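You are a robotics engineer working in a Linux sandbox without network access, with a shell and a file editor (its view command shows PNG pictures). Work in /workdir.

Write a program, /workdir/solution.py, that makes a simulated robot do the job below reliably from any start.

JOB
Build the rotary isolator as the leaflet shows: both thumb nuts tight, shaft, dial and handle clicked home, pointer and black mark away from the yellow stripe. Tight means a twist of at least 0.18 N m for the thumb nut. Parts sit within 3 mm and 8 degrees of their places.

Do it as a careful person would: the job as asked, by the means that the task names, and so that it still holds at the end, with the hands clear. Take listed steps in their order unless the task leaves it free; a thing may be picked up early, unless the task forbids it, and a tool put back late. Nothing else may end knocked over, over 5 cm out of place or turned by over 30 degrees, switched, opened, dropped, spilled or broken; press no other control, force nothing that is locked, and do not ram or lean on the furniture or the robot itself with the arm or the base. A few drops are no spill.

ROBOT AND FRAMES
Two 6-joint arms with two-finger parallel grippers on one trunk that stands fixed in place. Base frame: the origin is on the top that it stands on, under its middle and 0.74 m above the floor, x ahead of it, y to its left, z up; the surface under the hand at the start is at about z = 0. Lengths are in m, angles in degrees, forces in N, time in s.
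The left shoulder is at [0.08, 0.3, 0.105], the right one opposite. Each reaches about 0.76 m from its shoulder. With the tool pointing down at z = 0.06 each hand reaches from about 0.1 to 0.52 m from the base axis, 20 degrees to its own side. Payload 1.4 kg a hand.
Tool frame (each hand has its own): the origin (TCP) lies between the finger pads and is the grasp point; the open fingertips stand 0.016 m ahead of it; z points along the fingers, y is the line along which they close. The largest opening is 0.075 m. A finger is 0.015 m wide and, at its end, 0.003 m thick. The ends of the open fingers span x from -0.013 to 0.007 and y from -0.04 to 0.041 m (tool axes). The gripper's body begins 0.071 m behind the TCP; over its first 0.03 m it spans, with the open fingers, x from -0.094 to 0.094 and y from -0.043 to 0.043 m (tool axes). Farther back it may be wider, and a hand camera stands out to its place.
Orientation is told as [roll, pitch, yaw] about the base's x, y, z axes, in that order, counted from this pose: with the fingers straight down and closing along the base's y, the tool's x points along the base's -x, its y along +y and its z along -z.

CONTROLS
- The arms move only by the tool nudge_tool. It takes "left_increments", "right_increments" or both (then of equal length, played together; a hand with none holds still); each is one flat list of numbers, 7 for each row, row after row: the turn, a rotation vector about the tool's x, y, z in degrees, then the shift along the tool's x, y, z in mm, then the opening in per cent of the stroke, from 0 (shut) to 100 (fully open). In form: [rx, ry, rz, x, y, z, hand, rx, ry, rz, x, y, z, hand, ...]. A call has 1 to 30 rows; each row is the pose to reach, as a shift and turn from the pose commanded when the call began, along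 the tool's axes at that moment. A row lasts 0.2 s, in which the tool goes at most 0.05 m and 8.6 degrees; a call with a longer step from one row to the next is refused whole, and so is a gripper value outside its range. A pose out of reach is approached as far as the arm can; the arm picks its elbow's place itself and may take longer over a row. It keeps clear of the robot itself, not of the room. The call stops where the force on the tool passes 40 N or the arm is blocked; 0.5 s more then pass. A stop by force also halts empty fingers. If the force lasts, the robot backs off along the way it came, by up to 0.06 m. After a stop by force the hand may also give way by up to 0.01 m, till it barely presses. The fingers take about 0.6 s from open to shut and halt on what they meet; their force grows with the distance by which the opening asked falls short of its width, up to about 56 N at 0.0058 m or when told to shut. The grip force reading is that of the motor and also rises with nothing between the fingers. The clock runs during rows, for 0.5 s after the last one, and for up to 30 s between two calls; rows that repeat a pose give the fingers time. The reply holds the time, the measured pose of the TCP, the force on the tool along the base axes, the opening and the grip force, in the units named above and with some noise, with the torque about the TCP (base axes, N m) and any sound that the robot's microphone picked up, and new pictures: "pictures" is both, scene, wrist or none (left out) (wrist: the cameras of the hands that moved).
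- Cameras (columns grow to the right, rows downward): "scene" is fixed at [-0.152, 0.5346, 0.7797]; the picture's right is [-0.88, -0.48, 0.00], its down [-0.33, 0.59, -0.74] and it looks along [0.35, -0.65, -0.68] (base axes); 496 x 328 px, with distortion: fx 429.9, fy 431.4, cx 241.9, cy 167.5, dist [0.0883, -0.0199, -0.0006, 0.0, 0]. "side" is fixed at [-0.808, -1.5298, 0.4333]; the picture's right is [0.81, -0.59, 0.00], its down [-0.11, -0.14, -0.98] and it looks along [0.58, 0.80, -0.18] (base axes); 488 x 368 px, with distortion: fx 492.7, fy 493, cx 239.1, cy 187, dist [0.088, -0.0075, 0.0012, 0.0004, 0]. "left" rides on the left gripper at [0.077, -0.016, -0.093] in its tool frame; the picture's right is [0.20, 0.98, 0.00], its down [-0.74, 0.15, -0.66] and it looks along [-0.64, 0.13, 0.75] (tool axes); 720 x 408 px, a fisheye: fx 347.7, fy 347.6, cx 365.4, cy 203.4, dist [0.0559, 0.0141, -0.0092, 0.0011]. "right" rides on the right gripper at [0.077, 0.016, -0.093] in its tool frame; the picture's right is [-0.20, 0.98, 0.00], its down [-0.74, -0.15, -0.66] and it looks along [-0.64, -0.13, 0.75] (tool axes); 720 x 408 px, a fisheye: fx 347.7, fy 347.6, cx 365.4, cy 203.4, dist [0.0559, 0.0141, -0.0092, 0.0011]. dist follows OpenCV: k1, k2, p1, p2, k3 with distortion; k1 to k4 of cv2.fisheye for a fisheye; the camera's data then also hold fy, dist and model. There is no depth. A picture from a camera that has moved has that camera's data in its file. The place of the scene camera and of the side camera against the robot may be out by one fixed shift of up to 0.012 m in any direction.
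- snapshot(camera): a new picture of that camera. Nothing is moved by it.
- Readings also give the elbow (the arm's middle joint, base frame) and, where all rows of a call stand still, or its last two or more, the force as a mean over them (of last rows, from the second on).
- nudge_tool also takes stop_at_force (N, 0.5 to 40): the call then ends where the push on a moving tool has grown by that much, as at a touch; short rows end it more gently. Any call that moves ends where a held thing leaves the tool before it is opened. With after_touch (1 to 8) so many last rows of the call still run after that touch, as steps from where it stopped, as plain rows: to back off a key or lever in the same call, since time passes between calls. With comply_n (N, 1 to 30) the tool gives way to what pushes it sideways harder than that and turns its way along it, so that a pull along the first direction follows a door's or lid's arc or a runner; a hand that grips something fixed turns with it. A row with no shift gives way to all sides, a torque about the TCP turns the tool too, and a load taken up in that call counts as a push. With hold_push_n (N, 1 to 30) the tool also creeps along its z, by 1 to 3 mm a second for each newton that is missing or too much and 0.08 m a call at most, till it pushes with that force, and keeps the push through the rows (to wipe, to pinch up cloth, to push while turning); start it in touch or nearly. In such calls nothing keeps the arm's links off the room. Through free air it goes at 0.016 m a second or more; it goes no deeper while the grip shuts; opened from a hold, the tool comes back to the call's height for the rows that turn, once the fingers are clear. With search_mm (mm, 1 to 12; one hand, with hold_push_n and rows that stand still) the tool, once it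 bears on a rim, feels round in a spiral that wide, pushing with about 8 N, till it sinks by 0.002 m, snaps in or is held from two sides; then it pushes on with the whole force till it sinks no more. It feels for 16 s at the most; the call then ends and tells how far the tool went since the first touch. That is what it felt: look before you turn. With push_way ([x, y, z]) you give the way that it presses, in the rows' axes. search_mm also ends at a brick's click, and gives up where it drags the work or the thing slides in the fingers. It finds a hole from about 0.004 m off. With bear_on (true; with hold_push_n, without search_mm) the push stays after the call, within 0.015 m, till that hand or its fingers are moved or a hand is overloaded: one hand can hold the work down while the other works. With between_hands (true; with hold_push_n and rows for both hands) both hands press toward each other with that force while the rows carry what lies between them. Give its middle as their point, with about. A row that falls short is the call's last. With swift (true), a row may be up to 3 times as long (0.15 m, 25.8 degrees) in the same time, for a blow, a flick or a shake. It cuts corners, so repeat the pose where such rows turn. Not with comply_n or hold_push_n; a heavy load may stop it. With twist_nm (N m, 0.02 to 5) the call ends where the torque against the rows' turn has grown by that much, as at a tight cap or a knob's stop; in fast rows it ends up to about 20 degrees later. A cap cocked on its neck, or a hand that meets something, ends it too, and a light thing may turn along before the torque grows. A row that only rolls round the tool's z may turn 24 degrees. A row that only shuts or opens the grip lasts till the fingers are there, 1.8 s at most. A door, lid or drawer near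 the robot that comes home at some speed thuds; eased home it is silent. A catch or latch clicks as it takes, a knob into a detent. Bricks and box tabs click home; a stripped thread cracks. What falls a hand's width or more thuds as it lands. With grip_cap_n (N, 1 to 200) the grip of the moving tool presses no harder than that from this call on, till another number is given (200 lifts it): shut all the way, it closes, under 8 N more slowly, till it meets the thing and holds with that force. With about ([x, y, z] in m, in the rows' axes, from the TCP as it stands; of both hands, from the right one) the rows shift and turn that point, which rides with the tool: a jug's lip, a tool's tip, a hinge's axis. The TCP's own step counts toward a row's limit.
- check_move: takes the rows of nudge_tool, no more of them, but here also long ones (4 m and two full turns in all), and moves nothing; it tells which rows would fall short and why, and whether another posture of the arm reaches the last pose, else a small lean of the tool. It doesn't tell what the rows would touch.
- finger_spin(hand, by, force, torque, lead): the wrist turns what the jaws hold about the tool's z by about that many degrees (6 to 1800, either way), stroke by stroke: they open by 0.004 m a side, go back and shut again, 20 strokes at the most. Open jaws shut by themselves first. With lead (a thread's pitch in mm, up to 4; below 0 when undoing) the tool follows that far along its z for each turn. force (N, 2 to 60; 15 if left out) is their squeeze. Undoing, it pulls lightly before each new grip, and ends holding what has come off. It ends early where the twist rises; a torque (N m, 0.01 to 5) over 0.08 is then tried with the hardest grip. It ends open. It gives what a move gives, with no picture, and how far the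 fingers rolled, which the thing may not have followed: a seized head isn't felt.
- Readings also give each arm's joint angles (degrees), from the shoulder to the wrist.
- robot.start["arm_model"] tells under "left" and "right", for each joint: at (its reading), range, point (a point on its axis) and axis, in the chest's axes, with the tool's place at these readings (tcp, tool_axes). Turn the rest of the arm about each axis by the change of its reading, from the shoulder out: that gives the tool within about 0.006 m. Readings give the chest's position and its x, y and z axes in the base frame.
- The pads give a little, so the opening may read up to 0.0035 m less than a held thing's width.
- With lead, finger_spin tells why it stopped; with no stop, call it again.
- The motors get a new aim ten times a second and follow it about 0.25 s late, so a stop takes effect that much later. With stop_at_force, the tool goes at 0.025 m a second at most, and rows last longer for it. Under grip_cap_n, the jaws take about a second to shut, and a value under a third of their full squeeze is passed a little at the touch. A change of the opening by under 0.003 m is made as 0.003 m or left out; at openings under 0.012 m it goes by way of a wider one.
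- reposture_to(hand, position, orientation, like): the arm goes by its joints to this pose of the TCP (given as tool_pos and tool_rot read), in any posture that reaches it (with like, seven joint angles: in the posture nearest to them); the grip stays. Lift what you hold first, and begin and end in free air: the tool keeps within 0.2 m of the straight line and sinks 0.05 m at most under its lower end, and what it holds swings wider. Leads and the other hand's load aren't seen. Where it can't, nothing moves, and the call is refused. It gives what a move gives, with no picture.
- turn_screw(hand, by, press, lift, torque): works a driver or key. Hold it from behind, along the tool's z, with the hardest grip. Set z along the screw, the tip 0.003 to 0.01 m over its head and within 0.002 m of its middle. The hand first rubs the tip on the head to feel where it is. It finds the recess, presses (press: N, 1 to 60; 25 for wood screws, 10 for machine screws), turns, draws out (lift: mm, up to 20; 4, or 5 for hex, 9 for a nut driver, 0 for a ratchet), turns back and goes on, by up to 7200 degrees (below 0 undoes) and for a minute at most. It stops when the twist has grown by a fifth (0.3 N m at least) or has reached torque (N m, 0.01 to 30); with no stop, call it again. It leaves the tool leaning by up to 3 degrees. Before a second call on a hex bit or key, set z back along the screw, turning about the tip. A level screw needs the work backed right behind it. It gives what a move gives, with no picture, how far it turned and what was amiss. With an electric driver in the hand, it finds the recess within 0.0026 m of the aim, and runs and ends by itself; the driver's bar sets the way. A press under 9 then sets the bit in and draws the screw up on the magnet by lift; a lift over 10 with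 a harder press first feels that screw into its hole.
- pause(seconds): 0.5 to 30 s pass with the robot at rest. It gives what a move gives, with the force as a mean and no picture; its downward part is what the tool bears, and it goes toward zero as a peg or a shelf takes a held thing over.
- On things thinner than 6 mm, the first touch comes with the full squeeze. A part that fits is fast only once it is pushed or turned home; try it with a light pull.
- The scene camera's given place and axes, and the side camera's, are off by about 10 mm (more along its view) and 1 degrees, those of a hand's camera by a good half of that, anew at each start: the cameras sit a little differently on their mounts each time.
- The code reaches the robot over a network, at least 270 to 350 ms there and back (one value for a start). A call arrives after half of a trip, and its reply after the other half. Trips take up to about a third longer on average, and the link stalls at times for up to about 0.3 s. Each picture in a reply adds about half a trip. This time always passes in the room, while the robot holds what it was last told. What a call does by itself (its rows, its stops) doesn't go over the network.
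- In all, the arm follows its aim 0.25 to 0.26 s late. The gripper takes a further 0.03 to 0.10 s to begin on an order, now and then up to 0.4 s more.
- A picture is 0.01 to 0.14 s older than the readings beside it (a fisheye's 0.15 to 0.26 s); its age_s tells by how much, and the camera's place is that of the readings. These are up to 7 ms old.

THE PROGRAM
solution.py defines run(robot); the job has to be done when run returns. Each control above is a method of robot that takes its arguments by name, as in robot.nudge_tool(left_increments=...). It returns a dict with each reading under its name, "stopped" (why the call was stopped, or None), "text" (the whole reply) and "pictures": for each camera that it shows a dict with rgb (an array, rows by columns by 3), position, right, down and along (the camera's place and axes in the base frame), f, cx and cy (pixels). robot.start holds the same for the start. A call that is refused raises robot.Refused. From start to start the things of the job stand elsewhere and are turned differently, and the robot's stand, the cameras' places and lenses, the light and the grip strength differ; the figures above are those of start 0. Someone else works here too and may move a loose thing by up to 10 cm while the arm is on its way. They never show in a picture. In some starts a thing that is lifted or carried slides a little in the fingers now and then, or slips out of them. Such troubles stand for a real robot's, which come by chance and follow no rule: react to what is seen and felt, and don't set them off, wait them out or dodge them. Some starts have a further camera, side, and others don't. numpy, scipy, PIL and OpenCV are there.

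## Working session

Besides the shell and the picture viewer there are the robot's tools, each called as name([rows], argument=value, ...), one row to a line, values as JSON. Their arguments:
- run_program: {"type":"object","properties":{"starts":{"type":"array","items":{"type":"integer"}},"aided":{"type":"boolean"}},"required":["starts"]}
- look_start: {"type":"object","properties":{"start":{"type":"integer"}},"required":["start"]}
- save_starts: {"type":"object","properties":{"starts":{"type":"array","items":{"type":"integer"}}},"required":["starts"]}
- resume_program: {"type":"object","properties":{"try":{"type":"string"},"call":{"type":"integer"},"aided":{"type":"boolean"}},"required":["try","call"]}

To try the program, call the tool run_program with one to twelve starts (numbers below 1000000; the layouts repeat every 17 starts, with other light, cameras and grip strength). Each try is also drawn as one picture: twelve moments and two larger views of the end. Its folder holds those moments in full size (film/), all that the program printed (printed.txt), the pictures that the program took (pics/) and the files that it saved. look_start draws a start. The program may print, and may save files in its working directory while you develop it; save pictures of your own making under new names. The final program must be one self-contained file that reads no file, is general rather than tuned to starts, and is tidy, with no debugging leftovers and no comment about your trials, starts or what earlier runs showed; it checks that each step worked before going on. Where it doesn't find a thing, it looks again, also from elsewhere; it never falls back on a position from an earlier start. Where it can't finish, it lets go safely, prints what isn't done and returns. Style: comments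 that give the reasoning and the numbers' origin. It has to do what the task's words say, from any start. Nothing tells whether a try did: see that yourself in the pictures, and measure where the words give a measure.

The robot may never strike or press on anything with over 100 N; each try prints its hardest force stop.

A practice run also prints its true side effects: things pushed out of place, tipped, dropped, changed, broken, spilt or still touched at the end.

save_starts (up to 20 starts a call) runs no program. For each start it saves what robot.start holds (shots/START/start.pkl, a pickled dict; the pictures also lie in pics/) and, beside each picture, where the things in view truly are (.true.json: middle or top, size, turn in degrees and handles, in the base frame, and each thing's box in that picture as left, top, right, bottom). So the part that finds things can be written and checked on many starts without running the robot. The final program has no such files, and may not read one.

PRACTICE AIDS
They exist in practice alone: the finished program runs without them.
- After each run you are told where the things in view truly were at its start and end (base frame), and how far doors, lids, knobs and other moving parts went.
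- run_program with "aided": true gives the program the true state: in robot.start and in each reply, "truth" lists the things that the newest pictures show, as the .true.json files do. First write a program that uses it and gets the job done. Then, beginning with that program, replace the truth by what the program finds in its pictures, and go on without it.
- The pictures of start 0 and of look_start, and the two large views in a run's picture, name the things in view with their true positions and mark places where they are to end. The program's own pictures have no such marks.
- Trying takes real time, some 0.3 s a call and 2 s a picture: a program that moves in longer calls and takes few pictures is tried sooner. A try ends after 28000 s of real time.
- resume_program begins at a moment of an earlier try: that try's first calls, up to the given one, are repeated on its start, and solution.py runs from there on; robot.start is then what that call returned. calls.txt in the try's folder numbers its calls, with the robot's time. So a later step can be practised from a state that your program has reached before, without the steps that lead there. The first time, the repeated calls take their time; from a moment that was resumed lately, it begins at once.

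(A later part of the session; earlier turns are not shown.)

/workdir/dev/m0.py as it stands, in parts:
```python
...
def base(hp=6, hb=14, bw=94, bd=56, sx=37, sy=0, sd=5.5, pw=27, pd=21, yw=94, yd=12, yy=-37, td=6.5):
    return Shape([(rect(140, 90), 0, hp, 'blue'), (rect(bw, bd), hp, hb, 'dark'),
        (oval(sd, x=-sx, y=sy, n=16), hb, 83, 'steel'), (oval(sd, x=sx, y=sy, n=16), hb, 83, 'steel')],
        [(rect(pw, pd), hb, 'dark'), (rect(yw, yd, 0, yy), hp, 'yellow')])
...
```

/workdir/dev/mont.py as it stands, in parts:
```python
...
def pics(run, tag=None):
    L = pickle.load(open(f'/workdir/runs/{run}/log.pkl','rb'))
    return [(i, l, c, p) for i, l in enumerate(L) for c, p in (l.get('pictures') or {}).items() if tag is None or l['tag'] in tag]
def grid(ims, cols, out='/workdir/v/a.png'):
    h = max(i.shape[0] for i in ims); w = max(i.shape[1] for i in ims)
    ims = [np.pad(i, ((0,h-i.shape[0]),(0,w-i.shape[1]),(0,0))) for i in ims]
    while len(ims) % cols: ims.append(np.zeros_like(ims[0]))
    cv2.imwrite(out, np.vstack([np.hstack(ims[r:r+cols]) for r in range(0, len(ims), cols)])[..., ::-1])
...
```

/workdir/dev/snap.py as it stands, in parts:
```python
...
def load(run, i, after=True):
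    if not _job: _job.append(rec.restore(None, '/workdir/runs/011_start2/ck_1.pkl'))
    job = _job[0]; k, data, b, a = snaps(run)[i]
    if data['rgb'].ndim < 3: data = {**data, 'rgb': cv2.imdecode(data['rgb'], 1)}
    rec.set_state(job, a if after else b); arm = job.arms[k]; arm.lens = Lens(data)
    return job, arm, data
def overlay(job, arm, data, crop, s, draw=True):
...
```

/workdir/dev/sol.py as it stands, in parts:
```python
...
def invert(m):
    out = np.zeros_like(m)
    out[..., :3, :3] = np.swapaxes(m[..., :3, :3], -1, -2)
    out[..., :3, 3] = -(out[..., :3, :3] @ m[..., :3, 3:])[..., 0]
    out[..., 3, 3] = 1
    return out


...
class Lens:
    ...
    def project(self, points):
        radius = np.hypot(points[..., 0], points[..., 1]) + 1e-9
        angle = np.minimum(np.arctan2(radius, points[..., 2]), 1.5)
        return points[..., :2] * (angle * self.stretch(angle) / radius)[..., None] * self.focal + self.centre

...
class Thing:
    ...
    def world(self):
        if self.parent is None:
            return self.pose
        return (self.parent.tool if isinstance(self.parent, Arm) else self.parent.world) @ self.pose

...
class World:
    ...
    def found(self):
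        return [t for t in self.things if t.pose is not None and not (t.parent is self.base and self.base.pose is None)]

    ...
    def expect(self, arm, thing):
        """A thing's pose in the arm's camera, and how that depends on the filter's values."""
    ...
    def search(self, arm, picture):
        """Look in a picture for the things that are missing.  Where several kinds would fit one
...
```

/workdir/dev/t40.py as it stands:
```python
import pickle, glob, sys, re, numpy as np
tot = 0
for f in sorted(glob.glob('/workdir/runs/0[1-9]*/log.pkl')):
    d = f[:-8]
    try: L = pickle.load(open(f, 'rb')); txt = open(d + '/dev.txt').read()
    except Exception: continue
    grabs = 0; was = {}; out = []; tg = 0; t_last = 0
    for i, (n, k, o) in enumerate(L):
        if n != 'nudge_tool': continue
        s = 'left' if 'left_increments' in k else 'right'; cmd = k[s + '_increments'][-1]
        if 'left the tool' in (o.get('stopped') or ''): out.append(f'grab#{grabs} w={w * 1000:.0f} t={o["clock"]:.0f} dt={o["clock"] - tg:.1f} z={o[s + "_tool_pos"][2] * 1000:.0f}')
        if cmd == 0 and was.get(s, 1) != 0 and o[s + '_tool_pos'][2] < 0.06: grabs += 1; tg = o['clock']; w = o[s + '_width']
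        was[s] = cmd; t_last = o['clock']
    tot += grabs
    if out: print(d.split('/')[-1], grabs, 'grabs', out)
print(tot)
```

View /workdir/v/b.png

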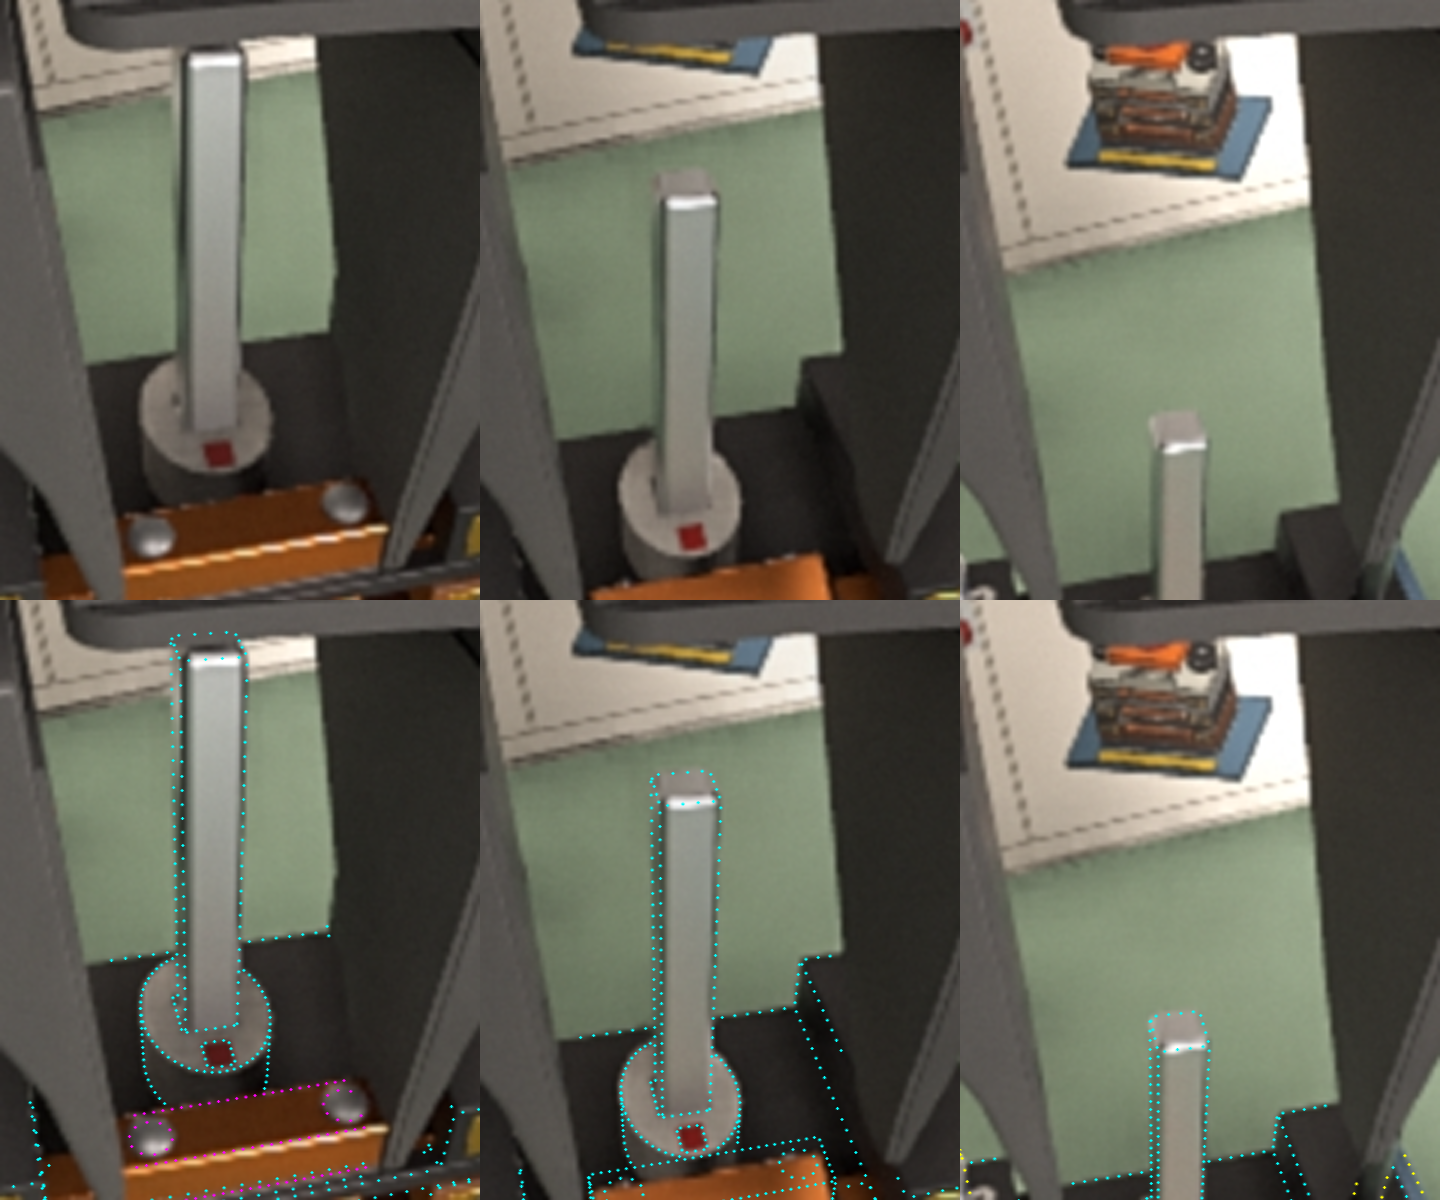

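```bash
cd /workdir/dev; python - <<'E'
import snap, mont
ims=[]
for run,ii in (('039_start59',(70,71,72)),('039_start61',(113,114,115))):
    for i in ii:
        job,arm,data=snap.load(run,i)
        b=min((t for t in job.found() if t.kind=='bridge' and t.parent is not None), key=lambda t:-t.world[2,3])
        u,v=(arm.lens.size-1-arm.lens.project(job.expect(arm,b)[0][:3,3][None])[0]).astype(int)
        ims.append(snap.overlay(job,arm,data,(u-75,v-60,u+75,v+40),3.3,False))
mont.grid(ims,3)
E
```

```text
(no output)
```

View /workdir/v/a.png

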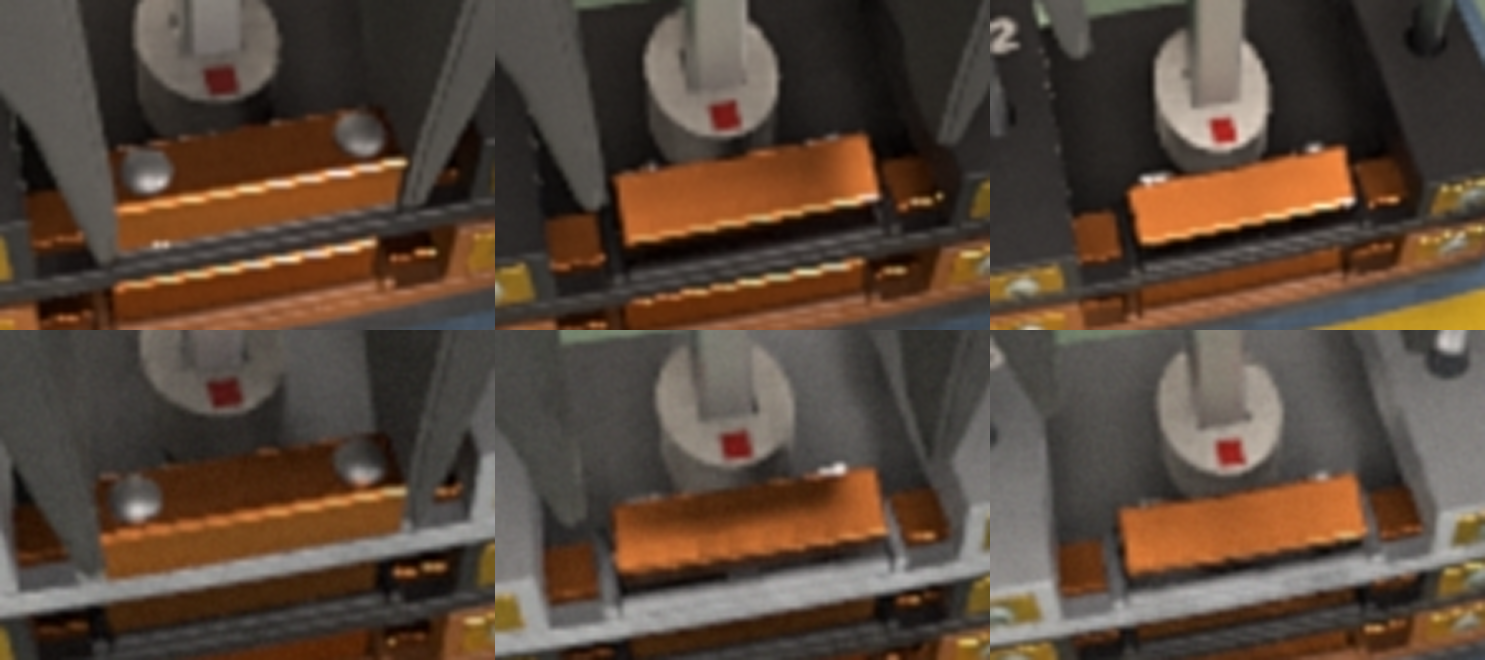

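```bash
cd /workdir/dev; cat > t44.py <<'E'
import snap, glob, re, sys, pickle
from sol import *
for d in sorted(sum((glob.glob(f'/workdir/runs/{p}*') for p in sys.argv[1:]), [])):
    run = d.split('/')[-1]
    try: lines = open(d + '/dev.txt').read().split('\n')
    except Exception: continue
    pic = None; out = []; sinks = []; k = None; key = ''
    for l in lines:
        if l.startswith('PIC'): pic = int(l.split()[1])
        if l.startswith('fetch  bridge (('): key = ','.join(l.split('((')[1].split(', ')[1:3])
        if l.startswith('sink'): sinks.append([np.array(v.split(), float) for v in re.findall(r'\[(.*?)\]', l)])
        if l.startswith('  bridge'): k = re.search(r'k=(\S+)', l).group(1)
        if l.startswith('slot') or l.startswith('fitted') and out:
            job, arm, data = snap.load(run, pic)
            b = arm.held if l.startswith('slot') else held
            held = b; T = invert(job.base.world) @ b.world; z = T[2, 3] - 19; z = (z + 5) % 16 - 5
            roll = np.degrees(np.arcsin(T[1, 2]))
            if l.startswith('slot'): out.append(f'({T[0,3]:.1f} {T[1,3]+20.5:.1f} {z:.1f} f{sinks[-1][1][2]:.0f}' + (f' r{roll:.0f}' if abs(roll) > 4 else '') + ')')
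            else: print(run[1:3], run[9:], key, ' '.join(out), f'-> {T[0,3]:.1f} {T[1,3]+20.5:.1f} {z:.1f} k={k}', l.split()[1]); out = []
E
python t44.py 037 039 2>&1 | cut -c1-230
```

```text
37 32 270,30 (0.2 -0.9 -0.2 f4) -> -0.1 -0.8 -0.3 k=0.87 True
37 32 90,10 (0.5 -0.5 0.3 f3) -> 0.1 -0.3 -0.4 k=0.97 True
37 32 270,0 (-1.8 1.8 0.5 f0) -> -0.9 -0.7 -0.5 k=0.98 True
37 35 90,30 (0.3 0.8 1.7 f8) -> -0.6 -0.6 0.3 k=0.93 True
37 35 270,10 (0.3 0.2 0.9 f10) -> 0.0 -0.5 -0.0 k=0.98 True
37 35 90,20 (-0.2 -0.5 0.6 f5) -> 0.4 -0.7 0.5 k=0.92 True
37 36 270,30 (0.3 -1.0 1.6 f6) -> 0.4 -0.2 0.1 k=0.91 True
37 36 90,10 (0.1 -0.8 0.6 f9) -> 0.1 -0.5 0.0 k=0.97 True
37 36 90,0 (0.6 3.2 0.6 f0) -> -0.8 -0.5 0.0 k=0.97 True
37 43 270,35 (0.4 -0.6 0.6 f8) -> 0.5 0.2 0.1 k=0.98 True
37 43 90,10 (0.3 -0.2 0.9 f7) -> 0.1 -0.5 -0.2 k=0.96 True
37 43 90,10 (-0.8 0.4 0.6 f14) -> -0.9 0.3 0.1 k=0.97 True
37 46 90,30 (0.1 -1.3 0.5 f3) -> -0.0 -0.2 -0.1 k=0.93 True
37 46 90,10 (0.6 0.2 0.4 f10) -> 0.3 0.2 0.3 k=0.96 True
37 48 90,30 (1.0 -0.3 1.0 f8) -> 0.9 -0.1 0.2 k=0.88 True
37 49 270,30 (-0.4 -0.8 -0.2 f3) -> -0.4 -0.8 -0.4 k=0.86 True
37 49 90,20 (0.1 0.2 0.6 f7) -> -0.4 -0.1 -0.1 k=0.95 True
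37 49 270,0 (-0.7 0.3 -0.4 f6) -> -0.3 -0.5 -0.4 k=0.96 True
37 50 270,30 (0.0 -0.0 0.5 f2) -> -0.3 -0.2 0.1 k=0.99 True
37 50 270,10 (-0.8 0.1 0.5 f2) -> -0.8 -0.1 -0.2 k=0.97 True
37 50 270,0 (-0.5 -0.3 1.3 f10) -> -0.1 -0.2 -0.5 k=0.97 True
37 51 90,30 (0.3 -0.5 0.4 f8) -> 0.4 -0.3 0.4 k=0.94 True
37 51 90,10 (0.5 -0.9 0.6 f6) -> 0.4 -0.5 -0.3 k=0.96 True
37 51 90,0 (0.2 -0.3 1.2 f8) -> -0.4 -0.2 0.3 k=0.05 True
37 55 90,30 (0.6 0.9 0.1 f1) -> -0.0 -0.2 0.2 k=0.93 True
37 55 90,10 (-0.6 -0.5 0.5 f2) -> -1.0 -0.4 -0.0 k=0.98 True
37 55 90,0 (0.7 -2.3 0.4 f10) -> 0.4 2.3 1.0 k=0.30 True
37 56 90,30 (1.4 -1.9 2.5 f9) (-0.5 0.4 -0.4 f1) -> -0.6 0.7 -0.4 k=0.91 True
37 56 90,10 (-0.3 -0.2 -0.3 f6) -> -0.5 -0.2 -0.5 k=0.97 True
37 56 90,20 (-0.5 -1.2 0.7 f8) -> -0.4 0.1 -0.5 k=0.98 True
37 57 90,30 (0.9 -0.1 0.1 f5) -> 0.4 0.2 -0.3 k=0.98 True
37 57 90,10 (-0.5 0.3 0.3 f2) -> -0.5 0.2 -0.1 k=0.98 True
37 57 90,0 (-0.7 0.8 -0.2 f2) -> -0.5 0.1 -0.0 k=0.97 True
39 32 270,30 (-0.1 -1.6 0.4 f4) -> -0.0 -0.4 -0.4 k=0.90 True
39 32 90,10 (-0.3 0.6 -0.1 f6) -> -0.7 0.2 -0.3 k=0.96 True
39 32 90,0 (-1.4 -0.5 1.0 f4) -> -2.1 -0.1 -0.3 k=0.98 True
39 46 90,30 (0.7 0.5 1.5 f12) -> -0.1 -0.2 0.1 k=0.94 True
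39 46 90,0 (0.4 0.1 -0.9 f5) -> 0.1 -0.5 -0.4 k=0.98 True
39 46 90,0 (1.5 1.1 1.0 f10) -> 1.3 -0.7 0.4 k=0.97 True
39 48 90,30 (-0.8 -0.1 4.0 f12) (0.4 -0.2 4.1 f3) (-0.2 -0.4 4.2 f11) (-0.6 -0.4 4.2 f11) (-1.0 -0.4 4.0 f3) (-0.9 -0.4 4.0 f2) (-0.8 -0.3 3.9 f15) (0.3 -0.2 3.9 f4) (0.5 -0.4 3.9 f2) (-0.4 -0.6 4.5 f7) (-1.3 -0.3 3.9 f4) (-0.2 -0
39 48 270,0 (-2.1 1.0 2.8 f10) (0.5 -0.3 1.9 f8) -> 0.2 -0.9 -0.6 k=0.96 True
39 48 270,10 (0.8 -2.2 1.8 f11) (0.3 0.1 0.6 f4) -> -0.1 -1.1 0.3 k=0.98 True
39 58 90,30 (0.2 -1.5 -0.1 f2) -> 0.2 -1.1 -0.7 k=0.94 True
39 58 90,0 (-0.4 0.3 -0.0 f6) -> -0.5 0.1 -0.2 k=0.98 True
39 58 90,0 (-0.9 0.5 0.2 f7) -> -0.5 0.0 -0.2 k=0.96 True
39 59 90,30 (-0.6 1.4 3.2 f11) (-0.9 2.7 3.1 f9) (-0.1 -1.6 0.1 f5) -> -0.1 -0.8 -0.6 k=0.97 True
39 59 90,0 (0.9 -2.0 1.5 f8) -> 0.5 1.3 3.5 k=0.28 True
39 59 90,0 (0.5 -11.1 2.3 f8) (-0.3 -9.1 5.5 f12) (-0.1 -9.4 4.4 f17) (0.3 -8.6 0.6 f8) -> -0.0 -0.2 -0.3 k=0.97 True
39 60 270,30 (0.3 0.9 1.2 f6) -> 0.8 -0.7 -0.5 k=0.94 True
39 60 90,10 (-0.1 0.1 0.4 f8) -> -0.2 -0.3 -0.1 k=0.99 True
39 60 90,0 (-0.8 -1.0 -0.2 f3) -> -0.4 -0.2 0.6 k=0.05 True
39 61 90,-30 (-0.3 0.1 6.7 f8) (0.1 0.5 7.6 f6) (-0.7 3.5 -0.8 f9 r-18) -> -0.6 -0.0 -0.9 k=0.93 True
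39 61 270,0 (-0.7 1.7 1.0 f1) -> -0.5 0.0 -0.3 k=0.97 True
39 61 90,0 (1.3 -2.8 -0.2 f3) -> 0.4 1.4 3.2 k=0.30 True
39 62 90,30 (-1.1 -0.8 0.3 f2) -> -0.9 -0.3 -0.5 k=0.97 True
39 62 90,10 (-0.3 0.2 0.1 f1) -> -0.4 0.4 -0.6 k=0.97 True
39 62 270,0 (-0.3 0.9 -1.5 f2) -> -0.5 -0.7 -0.7 k=0.98 True
39 64 90,30 (-0.4 -0.1 0.0 f4) -> -0.4 0.5 -0.7 k=0.93 True
39 64 90,0 (-0.4 1.1 0.4 f5) -> -0.4 -0.4 -0.7 k=0.98 True
39 64 270,0 (-0.7 1.0 0.4 f2) -> -0.5 -0.0 -0.3 k=0.97 True
39 69 90,30 (-1.0 -0.6 0.2 f8) -> -1.0 0.2 -0.0 k=0.90 True
39 69 90,0 (-0.4 -2.6 1.8 f6) (0.4 1.4 -0.2 f2) -> -0.1 0.2 -0.2 k=0.98 True
39 69 90,0 (0.5 -1.1 1.3 f9) -> 0.0 -0.1 0.2 k=0.06 True
39 70 90,30 (1.2 -3.0 0.6 f3) -> 1.1 -0.5 -0.6 k=0.89 True
39 70 90,0 (-0.9 -0.3 1.0 f9) -> -0.5 -0.3 -0.5 k=0.96 True
39 70 90,0 (-1.4 1.0 1.3 f6) -> -1.1 0.0 0.5 k=0.96 True
```

```bash
cd /workdir/dev; cat > t45.py <<'E'
import snap, mont, sys
ims=[]
for a in sys.argv[1:]:
    run,n=a.split(':'); pics=[]; pic=None; last=None
    for l in open(f'/workdir/runs/{run}/dev.txt'):
        if l.startswith('PIC'): pic=int(l.split()[1])
        if l.startswith('slot'): last=pic
        if l.startswith('fitted') and last: pics.append(last); last=None
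    p=pics[int(n)]
    for i in (p-1,p,p+1,p+2):
        job,arm,data=snap.load(run,i)
        b=min((t for t in job.found() if t.kind=='bridge' and t.parent is not None), key=lambda t:-t.world[2,3])
        u,v=(arm.lens.size-1-arm.lens.project(job.expect(arm,b)[0][:3,3][None])[0]).astype(int).clip((70,60),(650,378))
        ims.append(snap.overlay(job,arm,data,(u-70,v-60,u+70,v+30),2.7,False))
mont.grid(ims,4)
E
python t45.py 037_start51:2 037_start55:2 039_start60:2 039_start69:1 039_start70:1
```

```text
(no output)
```

View /workdir/v/a.png

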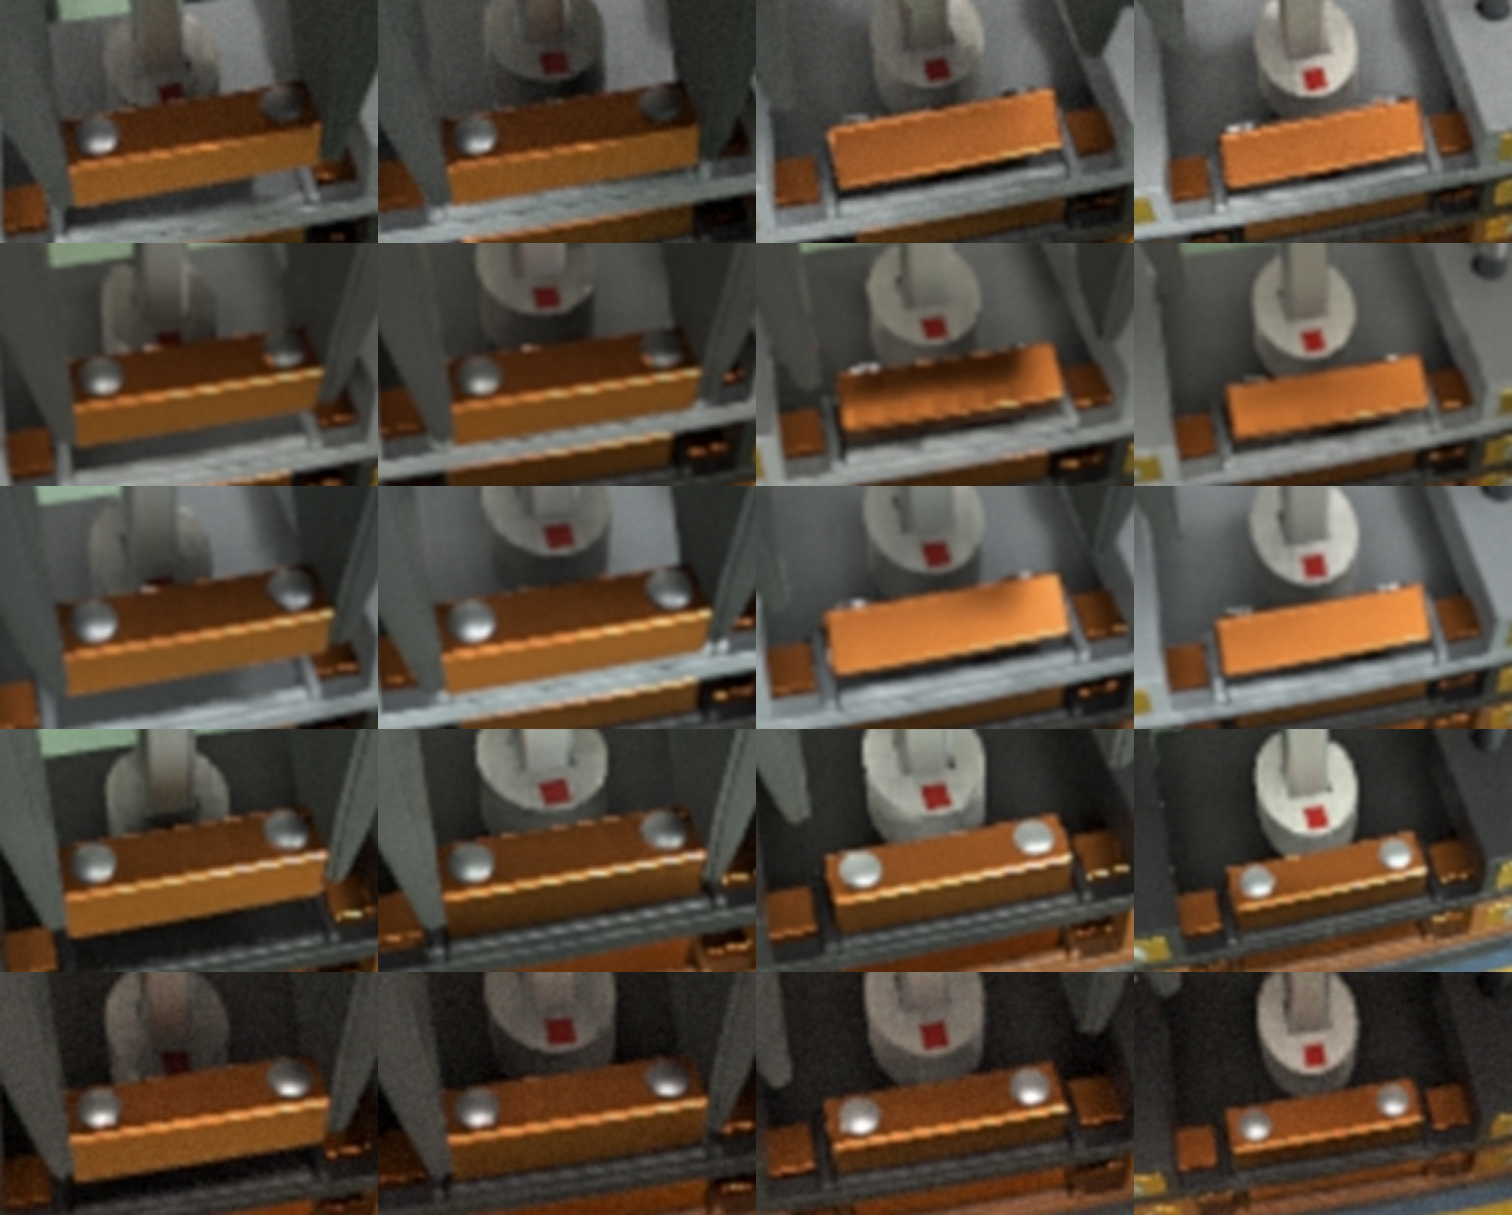

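```bash
cd /workdir/dev; cat > t46.py <<'E'
import snap, mont, sys, cv2
ims=[]
for a in sys.argv[1:]:
    run,n=a.split(':'); pics=[]; pic=None; last=None
    for l in open(f'/workdir/runs/{run}/dev.txt'):
        if l.startswith('PIC'): pic=int(l.split()[1])
        if l.startswith('slot'): last=pic
        if l.startswith('fitted') and last: pics.append(last); last=None
    job,arm,data=snap.load(run,pics[int(n)])
    u,v=(arm.lens.size-1-arm.lens.project(job.expect(arm,arm.held)[0][:3,3][None])[0]).astype(int).clip((70,60),(650,378))
    im=snap.overlay(job,arm,data,(u-62,v-40,u+62,v+26),4,False); cv2.putText(im,a,(5,18),0,.6,(255,255,0),2); ims.append(im)
mont.grid(ims,3)
E
python t46.py 037_start51:2 037_start55:2 039_start60:2 039_start69:2 039_start61:2 039_start59:1 037_start57:2 039_start58:2 039_start64:2 037_start50:2 039_start70:2 039_start46:2 039_start32:2 037_start36:2 039_start62:2
```

```text
(no output)
```

View /workdir/v/a.png

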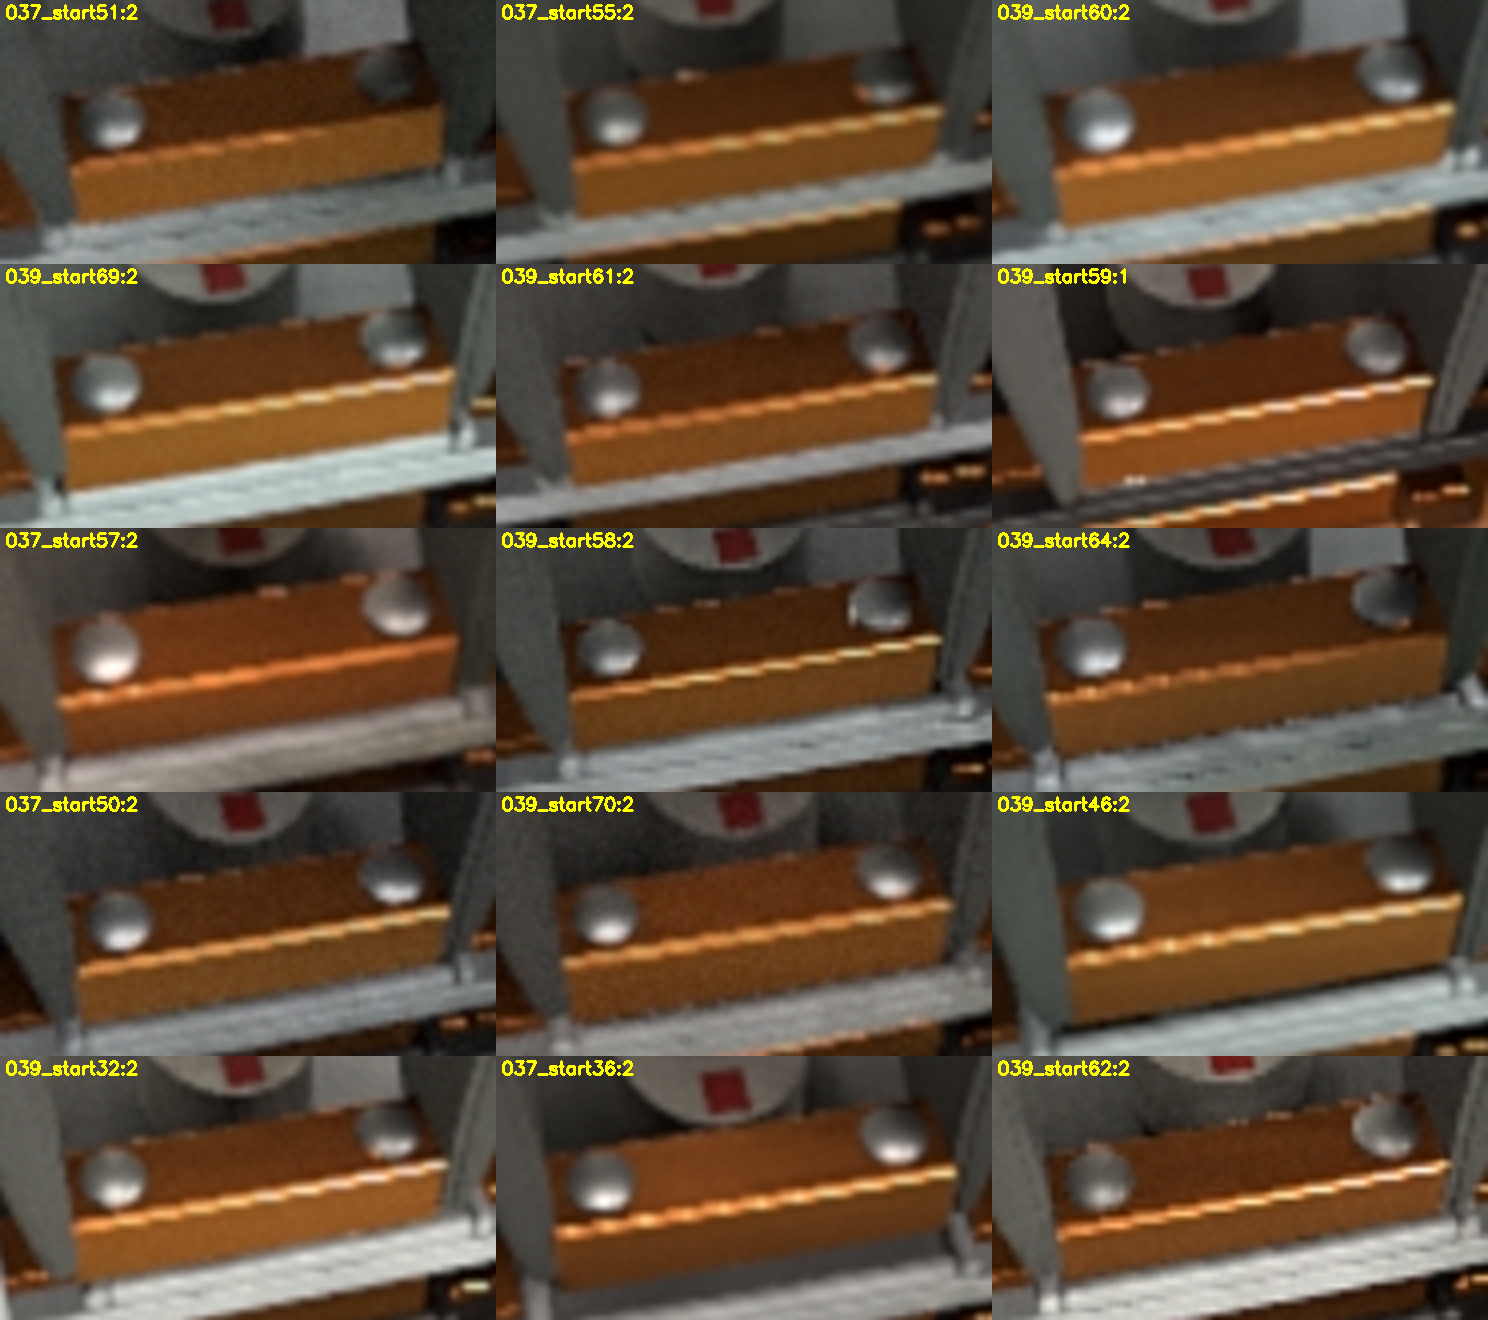

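```bash
cd /workdir/dev; python t40.py | while read r n g rest; do echo "$r $n $(echo $rest | tr -d "[]'" | sed 's/ t=[0-9]*//g') => $(grep -hE '^STOP|^done' ../runs/$r/printed.txt 2>/dev/null | cut -c1-40 | tr '\n' ' ')"; done | cut -c1-170
```

```text
028_start31 18 grab#5 w=55 dt=5.1 z=82, grab#9 w=55 dt=2.1 z=47 => done 15 cpu 101 wall 2299 MB 270 
028_start33 16 grab#7 w=35 dt=32.1 z=75 => STOP the handle could not be fitted done 14 cpu 103 wall 2267 MB 272 
028_start34 17 grab#7 w=17 dt=5.2 z=104 => done 15 cpu 109 wall 2401 MB 276 
036_start43 12 grab#2 w=56 dt=3.0 z=42, grab#5 w=18 dt=5.5 z=71 => STOP the grey deck could not be fitted done 7 cpu 135 wall 1129 MB 272 
036_start45 20 grab#2 w=56 dt=6.5 z=93 => done 15 cpu 121 wall 2741 MB 248 
036_start49 11 grab#3 w=55 dt=2.1 z=48, grab#11 w=55 dt=7.2 z=144 => STOP the grey deck could not be fitted done 7 cpu 69 wall 1215 MB 263 
037_start43 20 grab#3 w=56 dt=2.0 z=46 => done 15 cpu 145 wall 2838 MB 263 
037_start55 19 grab#3 w=18 dt=7.0 z=102, grab#18 w=12 dt=6.2 z=106 => done 15 cpu 133 wall 2924 MB 284 
039_start58 19 grab#6 w=35 dt=1.8 z=50 => done 15 cpu 214 wall 3365 MB 258 
039_start62 19 grab#12 w=35 dt=2.3 z=50 => done 15 cpu 156 wall 3522 MB 268 
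731   => 
```

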